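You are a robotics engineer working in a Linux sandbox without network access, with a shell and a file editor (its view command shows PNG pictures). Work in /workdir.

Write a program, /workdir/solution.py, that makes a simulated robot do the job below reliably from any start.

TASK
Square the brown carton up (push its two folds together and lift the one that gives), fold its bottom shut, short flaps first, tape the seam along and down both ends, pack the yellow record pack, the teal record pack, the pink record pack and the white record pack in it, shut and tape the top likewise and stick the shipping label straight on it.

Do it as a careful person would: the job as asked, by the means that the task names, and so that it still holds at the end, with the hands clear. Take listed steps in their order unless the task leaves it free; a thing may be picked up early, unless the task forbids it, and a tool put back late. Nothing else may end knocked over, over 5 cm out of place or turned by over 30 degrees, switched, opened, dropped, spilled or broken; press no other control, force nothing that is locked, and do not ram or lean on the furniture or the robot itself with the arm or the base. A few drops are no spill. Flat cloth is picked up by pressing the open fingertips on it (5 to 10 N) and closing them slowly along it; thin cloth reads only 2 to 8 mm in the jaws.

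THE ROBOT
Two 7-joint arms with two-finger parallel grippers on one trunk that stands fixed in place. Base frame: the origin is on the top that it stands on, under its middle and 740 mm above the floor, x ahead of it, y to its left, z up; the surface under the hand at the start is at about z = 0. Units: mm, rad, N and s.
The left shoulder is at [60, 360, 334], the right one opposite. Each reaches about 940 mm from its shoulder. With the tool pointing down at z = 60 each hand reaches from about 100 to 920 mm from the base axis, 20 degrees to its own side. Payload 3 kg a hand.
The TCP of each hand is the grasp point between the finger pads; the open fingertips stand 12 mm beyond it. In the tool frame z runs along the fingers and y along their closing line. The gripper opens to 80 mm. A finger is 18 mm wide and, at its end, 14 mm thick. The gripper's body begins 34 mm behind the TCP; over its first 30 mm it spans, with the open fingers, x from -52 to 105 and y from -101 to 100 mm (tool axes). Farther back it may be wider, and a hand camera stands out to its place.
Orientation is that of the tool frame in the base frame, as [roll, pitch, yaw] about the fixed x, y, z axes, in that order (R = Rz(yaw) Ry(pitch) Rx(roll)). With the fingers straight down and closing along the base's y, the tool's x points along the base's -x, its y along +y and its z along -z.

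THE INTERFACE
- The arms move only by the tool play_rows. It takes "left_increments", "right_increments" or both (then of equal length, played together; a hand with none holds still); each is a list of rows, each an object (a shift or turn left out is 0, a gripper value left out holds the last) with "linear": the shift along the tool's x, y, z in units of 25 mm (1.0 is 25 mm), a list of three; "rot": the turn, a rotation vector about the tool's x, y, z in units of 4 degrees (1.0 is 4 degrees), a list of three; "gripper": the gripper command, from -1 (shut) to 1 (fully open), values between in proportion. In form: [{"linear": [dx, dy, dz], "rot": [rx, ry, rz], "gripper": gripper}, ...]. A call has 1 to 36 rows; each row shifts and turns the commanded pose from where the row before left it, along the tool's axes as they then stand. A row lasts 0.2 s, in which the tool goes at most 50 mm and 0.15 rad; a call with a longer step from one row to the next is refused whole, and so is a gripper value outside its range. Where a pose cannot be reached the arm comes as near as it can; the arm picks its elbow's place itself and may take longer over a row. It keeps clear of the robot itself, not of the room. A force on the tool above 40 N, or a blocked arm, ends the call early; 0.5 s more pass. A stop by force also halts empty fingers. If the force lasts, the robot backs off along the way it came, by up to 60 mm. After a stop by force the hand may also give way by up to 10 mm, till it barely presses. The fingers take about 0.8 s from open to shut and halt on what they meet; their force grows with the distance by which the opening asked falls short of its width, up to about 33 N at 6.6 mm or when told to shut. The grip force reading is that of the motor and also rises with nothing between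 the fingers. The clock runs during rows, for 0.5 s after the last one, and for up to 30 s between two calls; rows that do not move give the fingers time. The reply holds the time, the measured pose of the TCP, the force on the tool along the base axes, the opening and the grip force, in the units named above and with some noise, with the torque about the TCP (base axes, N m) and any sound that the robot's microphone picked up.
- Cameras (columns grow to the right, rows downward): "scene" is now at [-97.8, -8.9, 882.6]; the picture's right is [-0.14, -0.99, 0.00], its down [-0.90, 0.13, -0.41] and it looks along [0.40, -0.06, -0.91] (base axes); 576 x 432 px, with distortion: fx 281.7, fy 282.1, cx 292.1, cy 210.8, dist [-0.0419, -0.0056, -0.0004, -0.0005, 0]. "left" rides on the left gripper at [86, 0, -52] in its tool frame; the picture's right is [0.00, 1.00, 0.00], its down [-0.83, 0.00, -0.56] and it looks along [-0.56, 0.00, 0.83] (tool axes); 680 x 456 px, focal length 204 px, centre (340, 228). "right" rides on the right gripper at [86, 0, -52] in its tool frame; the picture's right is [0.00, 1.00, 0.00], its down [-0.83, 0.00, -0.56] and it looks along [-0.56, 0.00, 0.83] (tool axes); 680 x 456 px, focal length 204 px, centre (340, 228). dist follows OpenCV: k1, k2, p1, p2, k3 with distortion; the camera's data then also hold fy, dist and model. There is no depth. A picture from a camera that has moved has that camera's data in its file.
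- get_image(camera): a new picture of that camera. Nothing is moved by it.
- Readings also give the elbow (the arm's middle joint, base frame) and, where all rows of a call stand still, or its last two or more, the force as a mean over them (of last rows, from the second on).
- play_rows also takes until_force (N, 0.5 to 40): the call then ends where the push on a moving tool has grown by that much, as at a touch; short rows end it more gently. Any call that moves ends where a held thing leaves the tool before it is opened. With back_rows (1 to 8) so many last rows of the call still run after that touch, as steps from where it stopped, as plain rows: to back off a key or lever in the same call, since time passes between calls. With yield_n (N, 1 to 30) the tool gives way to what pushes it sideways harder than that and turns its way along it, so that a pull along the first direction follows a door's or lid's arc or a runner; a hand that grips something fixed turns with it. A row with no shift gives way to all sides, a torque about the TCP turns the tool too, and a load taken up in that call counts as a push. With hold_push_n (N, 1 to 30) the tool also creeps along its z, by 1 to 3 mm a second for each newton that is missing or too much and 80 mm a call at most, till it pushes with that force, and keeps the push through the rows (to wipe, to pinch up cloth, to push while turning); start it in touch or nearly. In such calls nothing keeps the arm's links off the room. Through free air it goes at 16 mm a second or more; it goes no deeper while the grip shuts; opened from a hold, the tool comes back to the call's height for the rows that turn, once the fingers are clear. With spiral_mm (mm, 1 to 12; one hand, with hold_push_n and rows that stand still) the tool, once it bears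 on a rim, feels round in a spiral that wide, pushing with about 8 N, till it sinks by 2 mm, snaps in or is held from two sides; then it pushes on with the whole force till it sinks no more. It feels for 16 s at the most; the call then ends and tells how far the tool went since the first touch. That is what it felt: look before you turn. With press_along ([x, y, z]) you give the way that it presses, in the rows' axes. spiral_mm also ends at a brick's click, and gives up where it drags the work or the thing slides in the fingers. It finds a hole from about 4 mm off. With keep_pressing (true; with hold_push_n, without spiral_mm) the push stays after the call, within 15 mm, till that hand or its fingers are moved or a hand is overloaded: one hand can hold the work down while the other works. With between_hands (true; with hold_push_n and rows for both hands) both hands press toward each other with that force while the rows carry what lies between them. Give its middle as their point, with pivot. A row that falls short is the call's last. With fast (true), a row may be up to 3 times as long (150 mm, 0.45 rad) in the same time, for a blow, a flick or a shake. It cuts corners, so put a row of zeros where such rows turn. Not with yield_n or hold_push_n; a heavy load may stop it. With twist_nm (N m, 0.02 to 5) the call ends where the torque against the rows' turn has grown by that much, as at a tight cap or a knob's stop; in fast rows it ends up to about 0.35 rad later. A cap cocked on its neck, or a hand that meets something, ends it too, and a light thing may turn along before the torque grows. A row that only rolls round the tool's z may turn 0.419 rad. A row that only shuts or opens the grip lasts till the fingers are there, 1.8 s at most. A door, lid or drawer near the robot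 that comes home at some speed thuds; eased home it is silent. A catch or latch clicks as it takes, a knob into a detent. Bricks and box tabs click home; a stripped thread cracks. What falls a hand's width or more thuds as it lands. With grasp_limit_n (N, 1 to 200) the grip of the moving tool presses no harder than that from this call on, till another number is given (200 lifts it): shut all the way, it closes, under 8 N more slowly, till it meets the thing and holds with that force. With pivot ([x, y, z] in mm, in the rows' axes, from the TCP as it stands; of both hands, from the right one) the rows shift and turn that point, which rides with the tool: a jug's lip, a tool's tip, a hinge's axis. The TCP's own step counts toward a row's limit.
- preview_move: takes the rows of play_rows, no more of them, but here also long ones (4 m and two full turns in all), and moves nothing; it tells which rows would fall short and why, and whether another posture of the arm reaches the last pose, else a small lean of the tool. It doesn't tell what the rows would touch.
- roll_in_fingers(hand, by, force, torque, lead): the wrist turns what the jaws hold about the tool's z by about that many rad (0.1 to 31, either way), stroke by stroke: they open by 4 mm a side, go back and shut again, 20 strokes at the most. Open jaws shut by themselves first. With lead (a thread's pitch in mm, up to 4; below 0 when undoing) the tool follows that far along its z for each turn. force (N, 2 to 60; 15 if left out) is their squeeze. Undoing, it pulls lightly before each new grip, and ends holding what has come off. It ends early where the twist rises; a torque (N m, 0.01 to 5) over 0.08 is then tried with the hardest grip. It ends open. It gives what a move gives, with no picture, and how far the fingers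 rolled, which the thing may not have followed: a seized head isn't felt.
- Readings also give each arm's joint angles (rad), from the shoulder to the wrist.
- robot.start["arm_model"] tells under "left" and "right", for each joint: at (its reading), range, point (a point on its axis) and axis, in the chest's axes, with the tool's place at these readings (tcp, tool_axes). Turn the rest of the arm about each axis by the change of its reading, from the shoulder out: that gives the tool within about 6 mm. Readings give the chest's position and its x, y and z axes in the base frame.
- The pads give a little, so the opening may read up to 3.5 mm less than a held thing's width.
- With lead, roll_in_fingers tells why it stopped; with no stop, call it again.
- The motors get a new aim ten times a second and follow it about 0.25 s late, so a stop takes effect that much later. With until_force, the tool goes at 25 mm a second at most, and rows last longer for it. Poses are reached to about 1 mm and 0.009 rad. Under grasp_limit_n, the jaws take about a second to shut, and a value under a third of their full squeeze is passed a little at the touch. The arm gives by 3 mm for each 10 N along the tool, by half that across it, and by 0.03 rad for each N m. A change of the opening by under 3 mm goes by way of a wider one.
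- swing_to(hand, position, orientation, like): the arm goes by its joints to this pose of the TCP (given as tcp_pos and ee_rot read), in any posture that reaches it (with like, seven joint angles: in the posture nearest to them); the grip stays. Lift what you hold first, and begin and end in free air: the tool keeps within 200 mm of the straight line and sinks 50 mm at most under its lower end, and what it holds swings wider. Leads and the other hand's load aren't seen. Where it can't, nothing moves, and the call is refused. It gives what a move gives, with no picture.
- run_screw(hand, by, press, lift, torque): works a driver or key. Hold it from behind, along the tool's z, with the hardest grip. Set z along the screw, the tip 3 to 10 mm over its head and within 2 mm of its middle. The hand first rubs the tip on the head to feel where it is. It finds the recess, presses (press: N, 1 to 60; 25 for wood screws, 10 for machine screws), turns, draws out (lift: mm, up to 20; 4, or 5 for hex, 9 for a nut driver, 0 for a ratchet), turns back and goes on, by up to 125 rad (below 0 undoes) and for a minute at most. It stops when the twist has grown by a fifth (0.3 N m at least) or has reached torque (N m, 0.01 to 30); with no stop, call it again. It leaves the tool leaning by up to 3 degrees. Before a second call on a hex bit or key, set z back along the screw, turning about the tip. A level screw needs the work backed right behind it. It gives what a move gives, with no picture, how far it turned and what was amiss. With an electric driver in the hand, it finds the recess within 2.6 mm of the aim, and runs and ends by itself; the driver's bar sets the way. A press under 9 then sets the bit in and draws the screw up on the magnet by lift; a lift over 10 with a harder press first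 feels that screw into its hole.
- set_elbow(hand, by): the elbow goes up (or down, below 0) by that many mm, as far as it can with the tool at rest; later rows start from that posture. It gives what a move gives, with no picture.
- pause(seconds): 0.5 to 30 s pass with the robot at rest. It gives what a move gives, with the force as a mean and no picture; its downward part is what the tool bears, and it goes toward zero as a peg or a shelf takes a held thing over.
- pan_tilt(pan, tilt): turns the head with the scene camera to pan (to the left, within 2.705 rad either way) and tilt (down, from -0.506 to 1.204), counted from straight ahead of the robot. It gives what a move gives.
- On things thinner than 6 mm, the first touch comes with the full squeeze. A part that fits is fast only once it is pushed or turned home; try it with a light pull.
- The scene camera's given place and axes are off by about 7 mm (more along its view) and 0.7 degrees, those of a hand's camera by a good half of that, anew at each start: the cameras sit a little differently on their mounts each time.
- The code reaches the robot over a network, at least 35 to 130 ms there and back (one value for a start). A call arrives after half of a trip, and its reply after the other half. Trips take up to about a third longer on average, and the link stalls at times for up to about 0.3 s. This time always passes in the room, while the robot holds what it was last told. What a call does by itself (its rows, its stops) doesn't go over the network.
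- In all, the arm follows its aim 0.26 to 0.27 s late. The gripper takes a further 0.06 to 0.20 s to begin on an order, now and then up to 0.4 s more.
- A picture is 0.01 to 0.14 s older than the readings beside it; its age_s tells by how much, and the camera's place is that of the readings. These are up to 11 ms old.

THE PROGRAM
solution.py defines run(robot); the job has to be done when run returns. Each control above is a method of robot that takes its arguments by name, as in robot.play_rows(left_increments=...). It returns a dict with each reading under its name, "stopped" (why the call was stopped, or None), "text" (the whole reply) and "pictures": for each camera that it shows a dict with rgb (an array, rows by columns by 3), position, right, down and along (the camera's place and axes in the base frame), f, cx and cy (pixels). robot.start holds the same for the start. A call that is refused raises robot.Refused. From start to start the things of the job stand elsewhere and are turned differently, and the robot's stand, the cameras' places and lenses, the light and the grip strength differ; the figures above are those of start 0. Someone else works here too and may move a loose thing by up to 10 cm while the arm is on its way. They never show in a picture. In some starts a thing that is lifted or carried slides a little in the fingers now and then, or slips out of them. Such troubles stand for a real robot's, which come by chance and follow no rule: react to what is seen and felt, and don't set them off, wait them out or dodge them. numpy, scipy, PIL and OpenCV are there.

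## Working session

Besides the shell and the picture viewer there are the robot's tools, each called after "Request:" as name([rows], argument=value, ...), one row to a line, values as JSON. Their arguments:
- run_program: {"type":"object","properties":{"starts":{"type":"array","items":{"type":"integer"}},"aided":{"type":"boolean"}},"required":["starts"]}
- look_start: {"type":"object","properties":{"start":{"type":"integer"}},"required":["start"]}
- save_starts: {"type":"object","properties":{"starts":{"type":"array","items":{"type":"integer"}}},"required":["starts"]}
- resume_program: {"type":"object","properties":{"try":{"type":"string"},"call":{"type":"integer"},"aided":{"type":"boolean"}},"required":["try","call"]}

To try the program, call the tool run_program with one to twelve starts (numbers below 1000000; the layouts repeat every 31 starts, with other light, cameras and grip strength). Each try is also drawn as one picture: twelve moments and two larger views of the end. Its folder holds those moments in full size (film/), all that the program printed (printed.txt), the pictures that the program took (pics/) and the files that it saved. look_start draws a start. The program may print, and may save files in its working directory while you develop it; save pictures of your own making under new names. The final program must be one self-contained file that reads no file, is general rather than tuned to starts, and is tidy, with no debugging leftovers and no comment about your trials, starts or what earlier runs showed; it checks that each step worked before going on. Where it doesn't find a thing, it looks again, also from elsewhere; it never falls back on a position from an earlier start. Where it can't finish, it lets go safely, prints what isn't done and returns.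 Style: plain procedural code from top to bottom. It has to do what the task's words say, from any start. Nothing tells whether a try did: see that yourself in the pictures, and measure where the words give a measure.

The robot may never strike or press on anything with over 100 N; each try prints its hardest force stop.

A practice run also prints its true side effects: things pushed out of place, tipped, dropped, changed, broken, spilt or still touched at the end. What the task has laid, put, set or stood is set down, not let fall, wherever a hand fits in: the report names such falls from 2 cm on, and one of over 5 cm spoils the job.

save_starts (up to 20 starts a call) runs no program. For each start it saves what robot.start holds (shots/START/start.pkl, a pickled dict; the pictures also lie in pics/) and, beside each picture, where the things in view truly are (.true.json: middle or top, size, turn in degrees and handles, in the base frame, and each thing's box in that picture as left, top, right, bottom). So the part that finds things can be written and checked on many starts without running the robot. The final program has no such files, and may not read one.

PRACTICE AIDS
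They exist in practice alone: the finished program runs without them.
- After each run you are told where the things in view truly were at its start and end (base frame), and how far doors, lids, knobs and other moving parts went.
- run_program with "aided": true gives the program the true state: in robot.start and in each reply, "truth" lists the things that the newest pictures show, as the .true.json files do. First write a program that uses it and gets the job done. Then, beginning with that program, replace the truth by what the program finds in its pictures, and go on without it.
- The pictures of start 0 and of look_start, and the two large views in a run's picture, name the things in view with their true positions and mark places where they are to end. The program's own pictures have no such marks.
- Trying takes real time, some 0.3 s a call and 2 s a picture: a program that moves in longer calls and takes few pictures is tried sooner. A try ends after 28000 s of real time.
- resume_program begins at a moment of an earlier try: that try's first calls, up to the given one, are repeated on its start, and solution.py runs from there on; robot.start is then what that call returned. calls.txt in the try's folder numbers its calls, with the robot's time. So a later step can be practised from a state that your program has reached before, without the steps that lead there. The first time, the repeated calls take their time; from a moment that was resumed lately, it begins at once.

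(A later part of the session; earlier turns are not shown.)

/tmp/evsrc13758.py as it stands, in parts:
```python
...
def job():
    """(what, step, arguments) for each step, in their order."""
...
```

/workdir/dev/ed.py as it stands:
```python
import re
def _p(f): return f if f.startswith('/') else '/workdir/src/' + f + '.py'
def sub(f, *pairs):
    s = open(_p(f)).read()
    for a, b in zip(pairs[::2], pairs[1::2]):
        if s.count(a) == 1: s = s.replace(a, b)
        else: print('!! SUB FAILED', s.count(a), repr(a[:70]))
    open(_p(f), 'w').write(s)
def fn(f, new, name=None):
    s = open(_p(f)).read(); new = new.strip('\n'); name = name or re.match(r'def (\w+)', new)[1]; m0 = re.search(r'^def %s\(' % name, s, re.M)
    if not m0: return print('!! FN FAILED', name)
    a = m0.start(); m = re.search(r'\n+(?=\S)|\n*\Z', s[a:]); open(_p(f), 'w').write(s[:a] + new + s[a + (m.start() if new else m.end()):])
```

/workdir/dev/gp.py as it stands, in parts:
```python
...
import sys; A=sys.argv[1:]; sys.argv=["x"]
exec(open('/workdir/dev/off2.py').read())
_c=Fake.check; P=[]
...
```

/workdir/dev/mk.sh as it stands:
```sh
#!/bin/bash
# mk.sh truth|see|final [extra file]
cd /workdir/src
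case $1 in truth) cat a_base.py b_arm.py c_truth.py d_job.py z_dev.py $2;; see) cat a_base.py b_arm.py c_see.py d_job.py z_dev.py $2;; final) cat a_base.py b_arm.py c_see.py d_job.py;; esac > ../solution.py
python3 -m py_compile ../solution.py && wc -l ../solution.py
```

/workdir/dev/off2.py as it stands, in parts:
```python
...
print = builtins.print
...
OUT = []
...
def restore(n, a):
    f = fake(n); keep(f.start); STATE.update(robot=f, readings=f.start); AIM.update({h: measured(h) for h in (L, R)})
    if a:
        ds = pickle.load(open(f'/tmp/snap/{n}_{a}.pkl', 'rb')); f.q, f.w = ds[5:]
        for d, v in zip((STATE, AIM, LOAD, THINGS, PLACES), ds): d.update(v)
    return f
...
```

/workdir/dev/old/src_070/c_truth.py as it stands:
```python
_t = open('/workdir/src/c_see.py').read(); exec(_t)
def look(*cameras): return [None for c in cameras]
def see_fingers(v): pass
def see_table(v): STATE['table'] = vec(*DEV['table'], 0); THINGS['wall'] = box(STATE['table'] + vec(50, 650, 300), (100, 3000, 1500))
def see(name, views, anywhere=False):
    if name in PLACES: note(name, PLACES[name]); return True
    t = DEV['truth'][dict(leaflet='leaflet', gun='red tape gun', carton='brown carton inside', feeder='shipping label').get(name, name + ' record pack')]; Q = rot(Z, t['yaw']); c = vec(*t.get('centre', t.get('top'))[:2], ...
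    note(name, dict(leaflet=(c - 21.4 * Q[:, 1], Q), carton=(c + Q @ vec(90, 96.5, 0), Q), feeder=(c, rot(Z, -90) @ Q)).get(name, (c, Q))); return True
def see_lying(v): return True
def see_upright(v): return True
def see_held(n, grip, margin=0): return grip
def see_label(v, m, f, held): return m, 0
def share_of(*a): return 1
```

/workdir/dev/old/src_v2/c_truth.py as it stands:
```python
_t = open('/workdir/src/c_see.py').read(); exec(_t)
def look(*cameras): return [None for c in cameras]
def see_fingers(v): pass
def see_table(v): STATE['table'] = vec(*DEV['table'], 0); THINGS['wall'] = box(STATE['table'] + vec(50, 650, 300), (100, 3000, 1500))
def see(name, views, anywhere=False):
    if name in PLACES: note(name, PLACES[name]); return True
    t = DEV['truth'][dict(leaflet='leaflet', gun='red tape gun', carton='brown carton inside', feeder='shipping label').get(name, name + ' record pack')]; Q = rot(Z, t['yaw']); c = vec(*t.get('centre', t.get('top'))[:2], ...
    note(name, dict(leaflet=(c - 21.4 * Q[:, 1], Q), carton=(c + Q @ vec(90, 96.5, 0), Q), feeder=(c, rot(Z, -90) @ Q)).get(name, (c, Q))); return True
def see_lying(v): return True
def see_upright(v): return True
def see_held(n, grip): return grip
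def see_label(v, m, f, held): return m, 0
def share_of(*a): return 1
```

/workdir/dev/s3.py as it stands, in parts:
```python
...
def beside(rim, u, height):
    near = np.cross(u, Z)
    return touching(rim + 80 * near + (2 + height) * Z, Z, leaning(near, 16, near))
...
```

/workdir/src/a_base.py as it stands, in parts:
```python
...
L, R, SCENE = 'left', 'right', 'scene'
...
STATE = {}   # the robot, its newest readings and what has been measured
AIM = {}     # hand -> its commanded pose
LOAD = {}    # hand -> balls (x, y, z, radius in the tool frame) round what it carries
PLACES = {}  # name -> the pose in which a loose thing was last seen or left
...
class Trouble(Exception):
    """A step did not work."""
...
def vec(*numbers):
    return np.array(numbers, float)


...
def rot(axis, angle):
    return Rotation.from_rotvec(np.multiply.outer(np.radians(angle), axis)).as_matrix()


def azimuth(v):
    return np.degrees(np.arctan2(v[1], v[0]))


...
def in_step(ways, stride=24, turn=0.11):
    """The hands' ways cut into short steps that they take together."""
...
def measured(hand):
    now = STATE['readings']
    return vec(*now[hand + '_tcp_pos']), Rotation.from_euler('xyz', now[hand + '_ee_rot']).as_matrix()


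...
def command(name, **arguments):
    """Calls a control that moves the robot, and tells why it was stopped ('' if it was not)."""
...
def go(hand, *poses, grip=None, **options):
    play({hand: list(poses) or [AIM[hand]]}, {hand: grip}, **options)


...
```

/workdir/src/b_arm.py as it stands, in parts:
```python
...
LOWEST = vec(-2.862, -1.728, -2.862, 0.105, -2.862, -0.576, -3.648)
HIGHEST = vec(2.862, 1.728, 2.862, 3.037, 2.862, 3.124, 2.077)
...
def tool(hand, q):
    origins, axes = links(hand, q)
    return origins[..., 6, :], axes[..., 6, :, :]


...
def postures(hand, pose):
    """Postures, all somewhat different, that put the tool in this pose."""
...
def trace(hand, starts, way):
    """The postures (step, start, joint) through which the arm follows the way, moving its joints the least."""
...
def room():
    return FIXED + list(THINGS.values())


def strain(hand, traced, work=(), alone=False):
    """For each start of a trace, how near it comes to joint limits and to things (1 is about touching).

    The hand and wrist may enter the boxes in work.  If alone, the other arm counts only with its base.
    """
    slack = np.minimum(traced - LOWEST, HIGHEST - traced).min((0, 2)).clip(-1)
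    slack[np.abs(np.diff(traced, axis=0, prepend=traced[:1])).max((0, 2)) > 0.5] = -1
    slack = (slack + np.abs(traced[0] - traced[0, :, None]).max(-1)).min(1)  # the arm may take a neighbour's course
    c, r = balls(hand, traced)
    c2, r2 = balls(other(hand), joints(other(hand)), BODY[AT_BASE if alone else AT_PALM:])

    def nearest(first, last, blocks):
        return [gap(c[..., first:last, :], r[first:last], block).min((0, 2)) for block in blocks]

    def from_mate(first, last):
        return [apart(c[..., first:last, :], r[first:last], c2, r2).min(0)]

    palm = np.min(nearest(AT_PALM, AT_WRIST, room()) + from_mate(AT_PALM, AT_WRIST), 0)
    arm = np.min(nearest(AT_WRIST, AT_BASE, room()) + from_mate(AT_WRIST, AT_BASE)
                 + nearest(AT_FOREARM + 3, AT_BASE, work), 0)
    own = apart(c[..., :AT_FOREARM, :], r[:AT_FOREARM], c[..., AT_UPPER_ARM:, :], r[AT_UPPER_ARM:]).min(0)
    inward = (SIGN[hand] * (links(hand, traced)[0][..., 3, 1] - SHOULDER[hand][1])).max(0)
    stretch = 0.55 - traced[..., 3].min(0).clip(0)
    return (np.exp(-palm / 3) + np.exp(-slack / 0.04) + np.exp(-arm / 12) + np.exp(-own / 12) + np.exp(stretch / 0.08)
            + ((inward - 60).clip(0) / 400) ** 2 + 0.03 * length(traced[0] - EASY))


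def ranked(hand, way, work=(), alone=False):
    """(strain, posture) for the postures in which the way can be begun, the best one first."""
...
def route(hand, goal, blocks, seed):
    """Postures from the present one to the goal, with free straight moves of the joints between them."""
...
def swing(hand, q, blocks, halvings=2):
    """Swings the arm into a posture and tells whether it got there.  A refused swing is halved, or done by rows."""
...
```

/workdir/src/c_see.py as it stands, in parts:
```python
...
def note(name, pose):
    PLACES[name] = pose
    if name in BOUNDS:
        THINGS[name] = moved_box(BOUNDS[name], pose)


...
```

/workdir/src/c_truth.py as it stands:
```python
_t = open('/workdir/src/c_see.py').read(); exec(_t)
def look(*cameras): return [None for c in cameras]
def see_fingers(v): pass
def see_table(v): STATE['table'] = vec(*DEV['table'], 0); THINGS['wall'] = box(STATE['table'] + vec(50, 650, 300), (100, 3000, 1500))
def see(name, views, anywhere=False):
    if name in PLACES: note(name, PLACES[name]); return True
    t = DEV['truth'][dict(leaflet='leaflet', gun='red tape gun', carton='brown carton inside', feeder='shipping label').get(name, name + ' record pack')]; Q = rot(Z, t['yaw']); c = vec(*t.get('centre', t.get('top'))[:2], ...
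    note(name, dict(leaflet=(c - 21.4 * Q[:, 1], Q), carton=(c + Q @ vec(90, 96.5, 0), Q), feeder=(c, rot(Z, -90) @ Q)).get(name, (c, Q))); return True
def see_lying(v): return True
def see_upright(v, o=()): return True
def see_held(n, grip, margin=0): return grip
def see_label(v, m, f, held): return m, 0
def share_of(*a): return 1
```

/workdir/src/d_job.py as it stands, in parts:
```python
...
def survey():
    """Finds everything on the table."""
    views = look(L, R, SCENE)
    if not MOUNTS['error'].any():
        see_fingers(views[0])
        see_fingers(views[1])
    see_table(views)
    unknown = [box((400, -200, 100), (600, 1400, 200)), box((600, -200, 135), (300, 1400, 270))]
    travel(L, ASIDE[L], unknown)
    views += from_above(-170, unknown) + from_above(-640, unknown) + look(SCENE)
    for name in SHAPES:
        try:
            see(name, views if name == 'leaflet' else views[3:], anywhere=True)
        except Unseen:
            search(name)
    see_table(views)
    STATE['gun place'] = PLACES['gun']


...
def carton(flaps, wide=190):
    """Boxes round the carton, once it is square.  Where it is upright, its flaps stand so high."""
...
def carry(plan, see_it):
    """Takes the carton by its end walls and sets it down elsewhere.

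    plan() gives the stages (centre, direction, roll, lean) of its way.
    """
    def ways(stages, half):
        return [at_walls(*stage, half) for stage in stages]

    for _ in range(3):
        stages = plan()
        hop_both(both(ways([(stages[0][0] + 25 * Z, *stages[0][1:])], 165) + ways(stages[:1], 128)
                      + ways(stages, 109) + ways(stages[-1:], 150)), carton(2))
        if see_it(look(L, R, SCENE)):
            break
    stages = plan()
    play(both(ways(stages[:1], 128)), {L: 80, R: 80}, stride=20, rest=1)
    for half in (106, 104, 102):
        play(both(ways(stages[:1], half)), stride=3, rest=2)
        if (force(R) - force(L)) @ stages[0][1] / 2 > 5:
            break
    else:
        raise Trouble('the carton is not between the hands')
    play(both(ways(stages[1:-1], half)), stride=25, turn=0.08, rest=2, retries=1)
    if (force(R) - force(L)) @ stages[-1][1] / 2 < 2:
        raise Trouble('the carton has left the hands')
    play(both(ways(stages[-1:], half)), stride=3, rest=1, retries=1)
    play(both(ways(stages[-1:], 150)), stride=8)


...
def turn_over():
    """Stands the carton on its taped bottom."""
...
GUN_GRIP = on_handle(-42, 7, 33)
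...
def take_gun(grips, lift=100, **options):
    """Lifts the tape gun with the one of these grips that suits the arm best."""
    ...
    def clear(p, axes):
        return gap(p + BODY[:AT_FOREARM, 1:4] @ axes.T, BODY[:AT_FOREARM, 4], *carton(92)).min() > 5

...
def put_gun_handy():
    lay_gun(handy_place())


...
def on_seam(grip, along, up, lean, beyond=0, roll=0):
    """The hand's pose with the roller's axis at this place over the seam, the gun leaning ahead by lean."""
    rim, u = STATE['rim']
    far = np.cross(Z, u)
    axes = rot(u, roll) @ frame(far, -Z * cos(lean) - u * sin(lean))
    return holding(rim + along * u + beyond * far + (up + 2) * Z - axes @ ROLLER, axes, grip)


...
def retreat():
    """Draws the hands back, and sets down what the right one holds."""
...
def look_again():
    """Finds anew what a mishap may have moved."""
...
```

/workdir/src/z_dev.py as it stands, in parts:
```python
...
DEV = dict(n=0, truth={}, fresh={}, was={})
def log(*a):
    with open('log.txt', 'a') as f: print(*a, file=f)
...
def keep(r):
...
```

```bash
cd /workdir/dev; python - <<'E'
from ed import *
sub('d_job','*stages[0][1:])], 165)','*stages[0][1:])], 150)')
fn('d_job','''
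def attempt(what, step, arguments):
    """Does a step, with a fresh look after each mishap, and tells whether it worked."""
    troubles = Trouble, STATE['robot'].Refused
    for again in range(4):
        try:
            if again:
                look_again()
            step(*arguments)
            return True
        except troubles as trouble:
            print('Trouble in %s: %s' % (what, trouble))
        with suppress(*troubles):
            retreat()
    return False


def run(robot):
    STATE.update(robot=robot, readings=robot.start)
    AIM.update({hand: measured(hand) for hand in (L, R)})
    todo, undone = job(), []
    for k, (what, step, arguments) in enumerate(todo):
        if attempt(what, step, arguments):
            continue
        if step is not put_gun_aside or LOAD:
            undone = [what for what, _, _ in todo[k:]]
            break
    if undone:
        print('Not done:', '; '.join(undone))
''','run')
E
sed -i 's/(-14,-12,-10,-8,-6)/range(-17,9,3)/; s/print(yaw,e)/print(yaw,str(e)[2:7],str(e).split("|")[1][:7],end="; ")/' /tmp/t.py; OMP_NUM_THREADS=1 python /tmp/t.py; echo
cat > /tmp/t.py <<'E'
import sys; A=sys.argv[1:]; sys.argv=["x"]
exec(open('/workdir/dev/off2.py').read())
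for n,x,y,yaw in ((25,158,-620,10),(25,200,-680,100),(25,180,-650,200),(25,300,-230,60),(25,330,330,-20),(3,200,-680,-60),(13,226,-593,0)):
    f=restore(n,7); STATE['gun place']=PLACES['gun']; note('gun',(vec(x,y,29),rot(Z,yaw)@rot(X,180)))
    try: put_gun_handy()
    except Trouble as e: OUT.append(str(e)+traceback.format_exc().split('File')[-3].split('\n')[0][-22:])
    print(n,x,y,yaw,OUT,['%s=%d'%(k[1],v[0]) for k,v in f.worst.items()])
E
OMP_NUM_THREADS=1 python /tmp/t.py
```

```text
-17 0.11   r 0.64; -14 0.12   r 7.06; -11 0.12   r 0.44; -8 0.13   r 0.41; -5 0.13   r 0.36; -2 0.15   r 0.35; 1 0.19   r 0.33; 4 0.24   r 0.38; 7 0.33   r 0.34; 
25 158 -620 10 ['put_gun_handy/lay_gun/turn_gun_over/hop:c3.23'] ['limr=1', 'r-feeder=-2', 'r-teal=6']
25 200 -680 100 ['put_gun_handy/lay_gun/turn_gun_over/hop:c3.23'] ['limr=1', 'r-feeder=-2', 'r-teal=6']
25 180 -650 200 ['put_gun_handy/lay_gun/turn_gun_over/take_gun/hop:c5.12', 'no posture of the arms reaches there.py", line 294, in hop'] []
25 300 -230 60 ['put_gun_handy/lay_gun/turn_gun_over/take_gun/hop:c42653.63', 'no posture of the arms reaches there.py", line 294, in hop'] []
25 330 330 -20 ['put_gun_handy/lay_gun/turn_gun_over/take_gun/hop:c563635.18', 'no posture of the arms reaches there.py", line 294, in hop'] []
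3 200 -680 -60 ['put_gun_handy/lay_gun/turn_gun_over/take_gun/hop:c2093056056.68', 'no posture of the arms reaches there.py", line 294, in hop'] []
13 226 -593 0 ['put_gun_handy/lay_gun/turn_gun_over/take_gun/hop:c130592.66', 'no posture of the arms reaches there.py", line 294, in hop'] []
```

```bash
cd /workdir/dev; cp /tmp/t.py flip.py; cat > /tmp/t2.py <<'E'
import sys; A=sys.argv[1:]; sys.argv=["x"]
exec(open('/workdir/dev/off2.py').read())
def hop_both(ways,work=()):
    ways=in_step(ways); h=R; S=postures(h,ways[h][0]); T=trace(h,S,ways[h]); P=parts(h,T,work,True); s=np.minimum(T-LOWEST,HIGHEST-T); J=np.abs(np.diff(T,axis=0)).max(-1)
    for k in range(len(S)):
        if P['arm'][k]>-25 and s[:,k].min()>-.15: print(S[k],'raw%.2f j%d@%d'%(s[:,k].min(),s[:,k].min(0).argmin()+1,s[:,k].min(1).argmin()),'jump%.1f'%J[:,k].max(),int(P['slack'][k]),int(P['arm'][k]))
    raise Trouble(len(S))
for yaw in (-14,):
    restore(7,9); STATE['rim']=STATE['rim'][0],rot(Z,yaw)@-Y
    try: turn_over()
    except Trouble as e: print(yaw,e)
E
OMP_NUM_THREADS=1 python /tmp/t2.py | sed 's/  */ /g'
```

```text
[-1.5 0.1 1.7 3. 1.5 1.5 -1.4] raw0.05 j4@0 jump0.6 -100 42
[-1.4 0.3 1.6 3. 1.4 1.3 -1.4] raw0.05 j4@0 jump0.3 -78 44
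[-1.5 0.4 1.5 3. 1.3 1.2 -1.3] raw0.04 j4@0 jump0.2 -64 38
[-1.5 0.6 1.5 3. 1.2 1. -1.3] raw0.03 j4@0 jump0.2 -46 25
[ 1.7 -0.1 -1.5 3. 1.5 1.5 -1.4] raw0.05 j4@0 jump0.6 -100 42
[ 1.7 -0.3 -1.6 3. 1.4 1.3 -1.4] raw0.05 j4@0 jump0.3 -78 44
[ 1.7 -0.4 -1.6 3. 1.3 1.2 -1.3] raw0.04 j4@0 jump0.2 -64 38
[ 1.7 -0.6 -1.6 3. 1.2 1. -1.3] raw0.03 j4@0 jump0.2 -46 25
[ 1.8 0.4 -1.5 3. 1.7 2. -1.4] raw0.05 j4@0 jump0.2 -51 42
[ 1.9 0.6 -1.5 3. 1.8 2.1 -1.4] raw0.05 j4@0 jump0.1 -31 43
[ 1.9 0.8 -1.5 3. 1.9 2.3 -1.3] raw0.04 j4@0 jump0.1 -10 1
[ 1.9 0.9 -1.5 3. 2. 2.5 -1.3] raw0.02 j4@0 jump0.1 1 -21
[-1.3 -0.4 1.6 3. 1.7 2. -1.4] raw0.05 j4@0 jump0.2 -51 42
[-1.3 -0.6 1.6 3. 1.8 2.1 -1.4] raw0.05 j4@0 jump0.1 -31 43
[-1.3 -0.8 1.7 3. 1.9 2.3 -1.3] raw0.04 j4@0 jump0.1 -10 1
[-1.2 -0.9 1.7 3. 2. 2.5 -1.3] raw0.02 j4@0 jump0.1 1 -21
-14 18
```

```bash
cd /workdir/dev; python - <<'E'
from ed import *
sub('b_arm','''    slack = (slack + np.abs(traced[0] - traced[0, :, None]).max(-1)).min(1)  # the arm may take a neighbour's course
''','''    beside = slack.clip(-0.2) + np.abs(traced[0] - traced[0, :, None]).max(-1)  # the arm may take a neighbour's course
    slack = np.minimum(slack, beside.min(1))
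''')
E
cat > drop_exp.py <<'E'

def drop_once(rng):
    take_gun([GUN_GRIP])
    lead=[on_seam(GUN_GRIP,*s) for s in ((230, 53, 10, 135, 21), (-60, 53, 10, 135, 21), (-122, 38, 7, 40), (-142, 5, 5))]
    goal=ranked(R,lead,alone=True)[0][1]; blocks=room()+carton(92); path=route(R,goal,blocks,0)
    t=rng.uniform(0,len(path)-1); k=int(t)
    for q in path[1:k+1]: swing(R,q,blocks)
    q=path[k]+(path[k+1]-path[k])*(t-k); swing(R,q,blocks)
    p,Q=measured(R); G=Q@GUN_GRIP[1].T
    with suppress(Trouble): go(R,tool(R,q+.25*(path[k+1]-path[k])),grip=50)
    STATE.pop('held',None); LOAD.clear(); command('pause',seconds=1.5)
    log('DROP',p.round(),'gz',G[:,2].round(1))
def run(robot):
    keep(robot.start); DEV['n']=0
    STATE.update(robot=robot, readings=robot.start); AIM.update({hand: measured(hand) for hand in (L, R)})
    rng=np.random.default_rng(int(abs(robot.start['pictures']['scene']['rgb'].sum())))
    try:
        for s in job()[:7]: assert attempt(*s)
        put_gun_handy()
        for n in range(7):
            drop_once(rng); retreat()
            try: look_again(); log('FOUND',PLACES['gun'][0].round(),'%.0f'%azimuth(PLACES['gun'][1][:,0]),'FLIP'*int(PLACES['gun'][1][2,2]<0))
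            finally: t=DEV['truth']['red tape gun']; log('TRUE #%d'%DEV['n'],t['centre'],t['yaw'],t['size'],'fresh' if 'red tape gun' in DEV['fresh'] else '')
            put_gun_handy(); log('RECOVERED')
    except Exception as e: log('FAILED',repr(e),[l.split()[-1] for l in traceback.format_exc().split('\n') if 'File' in l])
    look(SCENE)
E
./mk.sh see /workdir/dev/drop_exp.py
```

```text
2101 ../solution.py
```

Request:
run_program(starts=[25,20,3,13,7,10], aided=true)

```text
start 25: the program ran to its end; ended at 450 s after 202 calls; force stops 0; side effects: none; picture: runs/074_start25/film.png
truly, at the start (base frame, mm): yellow record pack middle [139.0, 155.0, 92.0], turned -88.0 degrees; brown carton inside top [117.0, -90.0, 94.0], turned -90.0 degrees; teal record pack middle [219.0, 159.0, 92.0], turned -91.0 degrees; pink record pack middle [299.0, 155.0, 92.0], turned -90.0 degrees; white record pack middle [379.0, 159.0, 92.0], turned -92.0 degrees; shipping label middle [324.0, -470.0, 75.0], turned -90.0 degrees; leaflet middle [540.0, -180.0, 133.0], turned -90.0 degrees; brown carton back top flap middle [363.0, -270.0, 12.0], turned to 0.0 degrees (shut 90.0, open 0.0); brown carton front top flap middle [363.0, -90.0, 2.0], turned to 0.0 degrees (shut 90.0, open 0.0); brown carton left top flap middle [359.0, -75.0, 9.0], turned to 0.0 degrees (shut 90.0, open 0.0); label feeder middle [350.0, -470.0, 38.0], turned -90.0 degrees; brown carton back wall middle [214.0, -270.0, 12.0], turned to 178.0 degrees (shut 90.0, open 0.0)
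truly, at the end (base frame, mm): brown carton middle [217.0, 43.0, 194.0], turned -86.0 degrees; yellow record pack middle [517.0, -535.0, 92.0], turned -90.0 degrees; brown carton inside top [308.0, 49.0, 291.0], turned -86.0 degrees; teal record pack middle [397.0, -749.0, 92.0], turned 90.0 degrees; pink record pack middle [458.0, -749.0, 92.0], turned 90.0 degrees; white record pack middle [518.0, -750.0, 92.0], turned -90.0 degrees; shipping label middle [324.0, -470.0, 75.0], turned -90.0 degrees; brown carton back bottom flap middle [400.0, 56.0, 343.0], turned to 0.0 degrees (shut 90.0, open 0.0); brown carton left bottom flap middle [301.0, 156.0, 339.0], turned to 0.0 degrees (shut 90.0, open 0.0); brown carton right bottom flap middle [316.0, -57.0, 339.0], turned to 0.0 degrees (shut 90.0, open 0.0); brown carton front bottom flap middle [217.0, 43.0, 343.0], turned to 0.4 degrees (shut 90.0, open 0.0); brown carton back wall middle [400.0, 56.0, 194.0], turned to 90.0 degrees (shut 90.0, open 0.0); brown carton left wall middle [301.0, 156.0, 194.0], turned to 90.0 degrees (shut 90.0, open 0.0); brown carton right wall middle [316.0, -57.0, 194.0], turned to 90.0 degrees (shut 90.0, open 0.0)
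truly, parts that move: brown carton back top flap turns from 90 (shut) to 0 (open) degrees: 0 at the start, 0 to 2.4 on the way, 2.4 at the end; brown carton front top flap turns from 90 (shut) to 0 (open) degrees: 0 at the start, 0 to 0.1 on the way, 0 at the end; brown carton left top flap turns from 90 (shut) to 0 (open) degrees: 0 at the start, 0 to 0.2 on the way, 0.2 at the end; brown carton back wall turns from 90 (shut) to 0 (open) degrees: 178 at the start, 46.3 to 178 on the way, 90 at the end; brown carton left wall turns from 90 (shut) to 0 (open) degrees: 2 at the start, 2 to 133.7 on the way, 90 at the end; brown carton left bottom flap turns from 90 (shut) to 0 (open) degrees: 0 at the start, 0 to 0 on the way, 0 at the end; brown carton back bottom flap turns from 90 (shut) to 0 (open) degrees: 0 at the start, 0 to 0 on the way, 0 at the end; brown carton front bottom flap turns from 90 (shut) to 0 (open) degrees: 0 at the start, 0 to 0.4 on the way, 0.4 at the end

start 20: the program ran to its end; ended at 445 s after 220 calls; force stops 1, the hardest at 40 N; side effects: none; picture: runs/074_start20/film.png
truly, at the start (base frame, mm): yellow record pack middle [84.0, 123.0, 92.0], turned -96.0 degrees; brown carton inside top [115.0, -111.0, 94.0], turned -91.0 degrees; teal record pack middle [211.0, 142.0, 92.0], turned -86.0 degrees; pink record pack middle [305.0, 129.0, 92.0], turned -101.0 degrees; white record pack middle [408.0, 188.0, 92.0], turned -109.0 degrees; shipping label middle [412.0, -483.0, 75.0], turned -109.0 degrees; leaflet middle [533.0, -168.0, 133.0], turned -88.0 degrees; brown carton back top flap middle [359.0, -294.0, 12.0], turned to 0.0 degrees (shut 90.0, open 0.0); brown carton left top flap middle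 [357.0, -98.0, 9.0], turned to 0.0 degrees (shut 90.0, open 0.0); brown carton front top flap middle [361.0, -114.0, 2.0], turned to 0.0 degrees (shut 90.0, open 0.0); label feeder middle [437.0, -492.0, 38.0], turned -109.0 degrees; brown carton back wall middle [210.0, -292.0, 12.0], turned to 178.0 degrees (shut 90.0, open 0.0); brown carton left wall middle [212.0, -97.0, 9.0], turned to 2.0 degrees (shut 90.0, open 0.0)
truly, at the end (base frame, mm): brown carton middle [213.0, 43.0, 194.0], turned -85.0 degrees; yellow record pack middle [255.0, -801.0, 92.0], turned 0.0 degrees; brown carton inside top [304.0, 51.0, 291.0], turned -85.0 degrees; teal record pack middle [396.0, -750.0, 92.0], turned 90.0 degrees; pink record pack middle [458.0, -749.0, 92.0], turned 90.0 degrees; white record pack middle [517.0, -751.0, 92.0], turned 90.0 degrees; shipping label middle [412.0, -483.0, 75.0], turned -109.0 degrees; label feeder middle [437.0, -492.0, 38.0], turned -109.0 degrees; red tape gun middle [205.0, -328.0, 29.0], turned -96.0 degrees
truly, parts that move: brown carton back top flap turns from 90 (shut) to 0 (open) degrees: 0 at the start, 0 to 4 on the way, 1.6 at the end; brown carton left top flap turns from 90 (shut) to 0 (open) degrees: 0 at the start, 0 to 0.2 on the way, 0.2 at the end; brown carton front top flap turns from 90 (shut) to 0 (open) degrees: 0 at the start, 0 to 0.2 on the way, 0.2 at the end; brown carton back wall turns from 90 (shut) to 0 (open) degrees: 178 at the start, 46.2 to 178 on the way, 91.2 at the end; brown carton left wall turns from 90 (shut) to 0 (open) degrees: 2 at the start, 2 to 133.8 on the way, 88.8 at the end; brown carton left bottom flap turns from 90 (shut) to 0 (open) degrees: 0 at the start, 0 to 0 on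 the way, 0 at the end; brown carton front bottom flap turns from 90 (shut) to 0 (open) degrees: 0 at the start, 0 to 0 on the way, 0 at the end; brown carton back bottom flap turns from 90 (shut) to 0 (open) degrees: 0 at the start, 0 to 0.1 on the way, 0.1 at the end

start 3: the program ran to its end; ended at 430 s after 195 calls; force stops 0; side effects: none; picture: runs/074_start3/film.png
truly, at the start (base frame, mm): yellow record pack middle [125.0, 129.0, 92.0], turned -67.0 degrees; brown carton inside top [128.0, -148.0, 94.0], turned -85.0 degrees; teal record pack middle [228.0, 121.0, 92.0], turned -100.0 degrees; pink record pack middle [308.0, 90.0, 92.0], turned -91.0 degrees; white record pack middle [403.0, 140.0, 92.0], turned -98.0 degrees; shipping label middle [295.0, -516.0, 75.0], turned -85.0 degrees; leaflet middle [543.0, -209.0, 133.0], turned -88.0 degrees; brown carton back top flap middle [389.0, -306.0, 12.0], turned to 0.0 degrees (shut 90.0, open 0.0); label feeder middle [321.0, -514.0, 38.0], turned -85.0 degrees
truly, at the end (base frame, mm): brown carton middle [215.0, 44.0, 194.0], turned -86.0 degrees; yellow record pack middle [519.0, -579.0, 92.0], turned 90.0 degrees; brown carton inside top [307.0, 51.0, 291.0], turned -86.0 degrees; teal record pack middle [395.0, -801.0, 92.0], turned 90.0 degrees; pink record pack middle [455.0, -799.0, 92.0], turned 90.0 degrees; white record pack middle [519.0, -800.0, 92.0], turned 90.0 degrees; shipping label middle [295.0, -516.0, 75.0], turned -85.0 degrees; brown carton back bottom flap middle [398.0, 57.0, 343.0], turned to 0.0 degrees (shut 90.0, open 0.0); brown carton left bottom flap middle [299.0, 157.0, 339.0], turned to 0.0 degrees (shut 90.0, open 0.0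); brown carton right bottom flap middle [314.0, -56.0, 339.0], turned to -0.0 degrees (shut 90.0, open 0.0); brown carton front bottom flap middle [215.0, 44.0, 343.0], turned to 0.0 degrees (shut 90.0, open 0.0); brown carton back wall middle [398.0, 57.0, 194.0], turned to 90.4 degrees (shut 90.0, open 0.0); brown carton left wall middle [299.0, 157.0, 194.0], turned to 89.6 degrees (shut 90.0, open 0.0); brown carton right wall middle [315.0, -56.0, 194.0], turned to 89.6 degrees (shut 90.0, open 0.0)
truly, parts that move: brown carton back top flap turns from 90 (shut) to 0 (open) degrees: 0 at the start, 0 to 2.8 on the way, 2.4 at the end; brown carton left top flap turns from 90 (shut) to 0 (open) degrees: 0 at the start, 0 to 0.2 on the way, 0.2 at the end; brown carton front top flap turns from 90 (shut) to 0 (open) degrees: 0 at the start, 0 to 0.1 on the way, 0 at the end; brown carton left wall turns from 90 (shut) to 0 (open) degrees: 2 at the start, 2 to 133.7 on the way, 89.6 at the end; brown carton back wall turns from 90 (shut) to 0 (open) degrees: 178 at the start, 46.3 to 178 on the way, 90.4 at the end; brown carton left bottom flap turns from 90 (shut) to 0 (open) degrees: 0 at the start, 0 to 0 on the way, 0 at the end; brown carton front bottom flap turns from 90 (shut) to 0 (open) degrees: 0 at the start, 0 to 0 on the way, 0 at the end; brown carton back bottom flap turns from 90 (shut) to 0 (open) degrees: 0 at the start, 0 to 0 on the way, 0 at the end

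start 13: the program ran to its end; ended at 423 s after 189 calls; force stops 0; side effects: none; picture: runs/074_start13/film.png
truly, at the start (base frame, mm): yellow record pack middle [126.0, 170.0, 92.0], turned -70.0 degrees; brown carton inside top [116.0, -23.0, 94.0], turned -105.0 degrees; teal record pack middle [216.0, 235.0, 92.0], turned -102.0 degrees; pink record pack middle [312.0, 220.0, 92.0], turned -95.0 degrees; white record pack middle [404.0, 241.0, 92.0], turned -80.0 degrees; shipping label middle [415.0, -424.0, 75.0], turned -106.0 degrees; leaflet middle [548.0, -107.0, 133.0], turned -90.0 degrees; brown carton left top flap middle [354.0, -71.0, 9.0], turned to 0.0 degrees (shut 90.0, open 0.0); brown carton front top flap middle [354.0, -86.0, 2.0], turned to 0.0 degrees (shut 90.0, open 0.0); brown carton back top flap middle [307.0, -260.0, 12.0], turned to 0.0 degrees (shut 90.0, open 0.0); label feeder middle [440.0, -431.0, 38.0], turned -106.0 degrees
truly, at the end (base frame, mm): brown carton middle [188.0, 63.0, 194.0], turned -95.0 degrees; yellow record pack middle [326.0, -725.0, 92.0], turned -150.0 degrees; brown carton inside top [280.0, 56.0, 291.0], turned -95.0 degrees; teal record pack middle [518.0, -560.0, 92.0], turned 180.0 degrees; pink record pack middle [459.0, -699.0, 92.0], turned 90.0 degrees; white record pack middle [519.0, -698.0, 92.0], turned -90.0 degrees; shipping label middle [415.0, -425.0, 75.0], turned -105.0 degrees; brown carton back bottom flap middle [371.0, 47.0, 343.0], turned to 0.0 degrees (shut 90.0, open 0.0); brown carton left bottom flap middle [289.0, 161.0, 339.0], turned to 0.0 degrees (shut 90.0, open 0.0); brown carton right bottom flap middle [271.0, -52.0, 339.0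], turned to -0.0 degrees (shut 90.0, open 0.0); brown carton front bottom flap middle [188.0, 63.0, 343.0], turned to 0.2 degrees (shut 90.0, open 0.0); brown carton back wall middle [371.0, 47.0, 194.0], turned to 90.6 degrees (shut 90.0, open 0.0); brown carton left wall middle [289.0, 161.0, 194.0], turned to 89.4 degrees (shut 90.0, open 0.0); brown carton right wall middle [271.0, -52.0, 194.0], turned to 89.4 degrees (shut 90.0, open 0.0)
truly, parts that move: brown carton left top flap turns from 90 (shut) to 0 (open) degrees: 0 at the start, 0 to 0 on the way, 0 at the end; brown carton front top flap turns from 90 (shut) to 0 (open) degrees: 0 at the start, 0 to 0.1 on the way, 0 at the end; brown carton back top flap turns from 90 (shut) to 0 (open) degrees: 0 at the start, 0 to 2 on the way, 0.1 at the end; brown carton left wall turns from 90 (shut) to 0 (open) degrees: 2 at the start, 2 to 134 on the way, 89.4 at the end; brown carton back wall turns from 90 (shut) to 0 (open) degrees: 178 at the start, 46 to 178 on the way, 90.6 at the end; brown carton left bottom flap turns from 90 (shut) to 0 (open) degrees: 0 at the start, 0 to 0 on the way, 0 at the end; brown carton back bottom flap turns from 90 (shut) to 0 (open) degrees: 0 at the start, 0 to 0 on the way, 0 at the end; brown carton right top flap turns from 90 (shut) to 0 (open) degrees: -0 at the start, -0 to -0 on the way, -0 at the end

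start 7: the program ran to its end; ended at 438 s after 206 calls; force stops 0; side effects: none; picture: runs/074_start7/film.png
truly, at the start (base frame, mm): yellow record pack middle [89.0, 155.0, 92.0], turned -88.0 degrees; brown carton inside top [67.0, -90.0, 94.0], turned -90.0 degrees; teal record pack middle [169.0, 159.0, 92.0], turned -91.0 degrees; pink record pack middle [249.0, 155.0, 92.0], turned -90.0 degrees; white record pack middle [329.0, 159.0, 92.0], turned -92.0 degrees; shipping label middle [274.0, -470.0, 75.0], turned -90.0 degrees; leaflet middle [490.0, -180.0, 133.0], turned -90.0 degrees; brown carton back top flap middle [313.0, -270.0, 12.0], turned to 0.0 degrees (shut 90.0, open 0.0); brown carton left top flap middle [309.0, -75.0, 9.0], turned to 0.0 degrees (shut 90.0, open 0.0); brown carton front top flap middle [313.0, -90.0, 2.0], turned to 0.0 degrees (shut 90.0, open 0.0)
truly, at the end (base frame, mm): brown carton middle [181.0, 43.0, 194.0], turned -86.0 degrees; yellow record pack middle [470.0, -531.0, 92.0], turned -90.0 degrees; brown carton inside top [272.0, 50.0, 291.0], turned -86.0 degrees; teal record pack middle [347.0, -751.0, 92.0], turned 90.0 degrees; pink record pack middle [408.0, -749.0, 92.0], turned -90.0 degrees; white record pack middle [469.0, -750.0, 92.0], turned 90.0 degrees; shipping label middle [274.0, -470.0, 75.0], turned -90.0 degrees; brown carton back bottom flap middle [364.0, 55.0, 343.0], turned to 0.0 degrees (shut 90.0, open 0.0); brown carton left bottom flap middle [264.0, 156.0, 339.0], turned to 0.0 degrees (shut 90.0, open 0.0); brown carton right bottom flap middle [280.0, -57.0, 339.0], turned to -0.0 degrees (shut 90.0, open 0.0); brown carton front bottom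 flap middle [181.0, 43.0, 343.0], turned to 0.0 degrees (shut 90.0, open 0.0); brown carton back wall middle [364.0, 56.0, 194.0], turned to 90.4 degrees (shut 90.0, open 0.0); brown carton left wall middle [264.0, 156.0, 194.0], turned to 89.6 degrees (shut 90.0, open 0.0); brown carton right wall middle [280.0, -57.0, 194.0], turned to 89.6 degrees (shut 90.0, open 0.0)
truly, parts that move: brown carton back top flap turns from 90 (shut) to 0 (open) degrees: 0 at the start, -0.3 to 1.5 on the way, 1.4 at the end; brown carton left top flap turns from 90 (shut) to 0 (open) degrees: 0 at the start, 0 to 0.3 on the way, 0.2 at the end; brown carton front top flap turns from 90 (shut) to 0 (open) degrees: 0 at the start, 0 to 0.1 on the way, 0 at the end; brown carton back wall turns from 90 (shut) to 0 (open) degrees: 178 at the start, 45.8 to 178 on the way, 90.4 at the end; brown carton left wall turns from 90 (shut) to 0 (open) degrees: 2 at the start, 2 to 134.2 on the way, 89.6 at the end; brown carton right wall turns from 90 (shut) to 0 (open) degrees: 2 at the start, 2 to 134.2 on the way, 89.6 at the end; brown carton back bottom flap turns from 90 (shut) to 0 (open) degrees: 0 at the start, 0 to 0 on the way, 0 at the end; brown carton left bottom flap turns from 90 (shut) to 0 (open) degrees: 0 at the start, 0 to 0 on the way, 0 at the end

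start 10: the program ran to its end; ended at 349 s after 182 calls; force stops 0; side effects: none; picture: runs/074_start10/film.png
truly, at the start (base frame, mm): yellow record pack middle [110.0, 154.0, 92.0], turned -97.0 degrees; brown carton inside top [138.0, -131.0, 94.0], turned -92.0 degrees; teal record pack middle [173.0, 174.0, 92.0], turned -89.0 degrees; pink record pack middle [325.0, 153.0, 92.0], turned -91.0 degrees; white record pack middle [417.0, 177.0, 92.0], turned -80.0 degrees; shipping label middle [391.0, -492.0, 75.0], turned -75.0 degrees; leaflet middle [539.0, -156.0, 133.0], turned -91.0 degrees; brown carton back top flap middle [378.0, -319.0, 12.0], turned to 0.0 degrees (shut 90.0, open 0.0); label feeder middle [416.0, -485.0, 38.0], turned -75.0 degrees; brown carton front top flap middle [384.0, -139.0, 2.0], turned to 0.0 degrees (shut 90.0, open 0.0); brown carton left top flap middle [380.0, -124.0, 9.0], turned to 0.0 degrees (shut 90.0, open 0.0); brown carton back wall middle [229.0, -314.0, 12.0], turned to 178.0 degrees (shut 90.0, open 0.0)
truly, at the end (base frame, mm): brown carton middle [217.0, 43.0, 194.0], turned -86.0 degrees; yellow record pack middle [337.0, -749.0, 92.0], turned -90.0 degrees; brown carton inside top [308.0, 50.0, 291.0], turned -86.0 degrees; teal record pack middle [397.0, -748.0, 92.0], turned 90.0 degrees; pink record pack middle [458.0, -749.0, 92.0], turned 90.0 degrees; white record pack middle [518.0, -748.0, 92.0], turned -90.0 degrees; shipping label middle [391.0, -492.0, 75.0], turned -75.0 degrees; red tape gun middle [154.0, -924.0, 50.0], turned 104.0 degrees
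truly, parts that move: brown carton back top flap turns from 90 (shut) to 0 (open) degrees: 0 at the start, 0 to 0.5 on the way, 0.5 at the end; brown carton front top flap turns from 90 (shut) to 0 (open) degrees: 0 at the start, 0 to 0.1 on the way, 0.1 at the end; brown carton left top flap turns from 90 (shut) to 0 (open) degrees: 0 at the start, 0 to 0.2 on the way, 0.2 at the end; brown carton back wall turns from 90 (shut) to 0 (open) degrees: 178 at the start, 46.5 to 178 on the way, 90.2 at the end; brown carton left wall turns from 90 (shut) to 0 (open) degrees: 2 at the start, 2 to 133.5 on the way, 89.8 at the end; brown carton left bottom flap turns from 90 (shut) to 0 (open) degrees: 0 at the start, 0 to 0 on the way, 0 at the end; brown carton front bottom flap turns from 90 (shut) to 0 (open) degrees: 0 at the start, 0 to 0.3 on the way, 0.3 at the end; brown carton back bottom flap turns from 90 (shut) to 0 (open) degrees: 0 at the start, 0 to 0 on the way, 0 at the end
```

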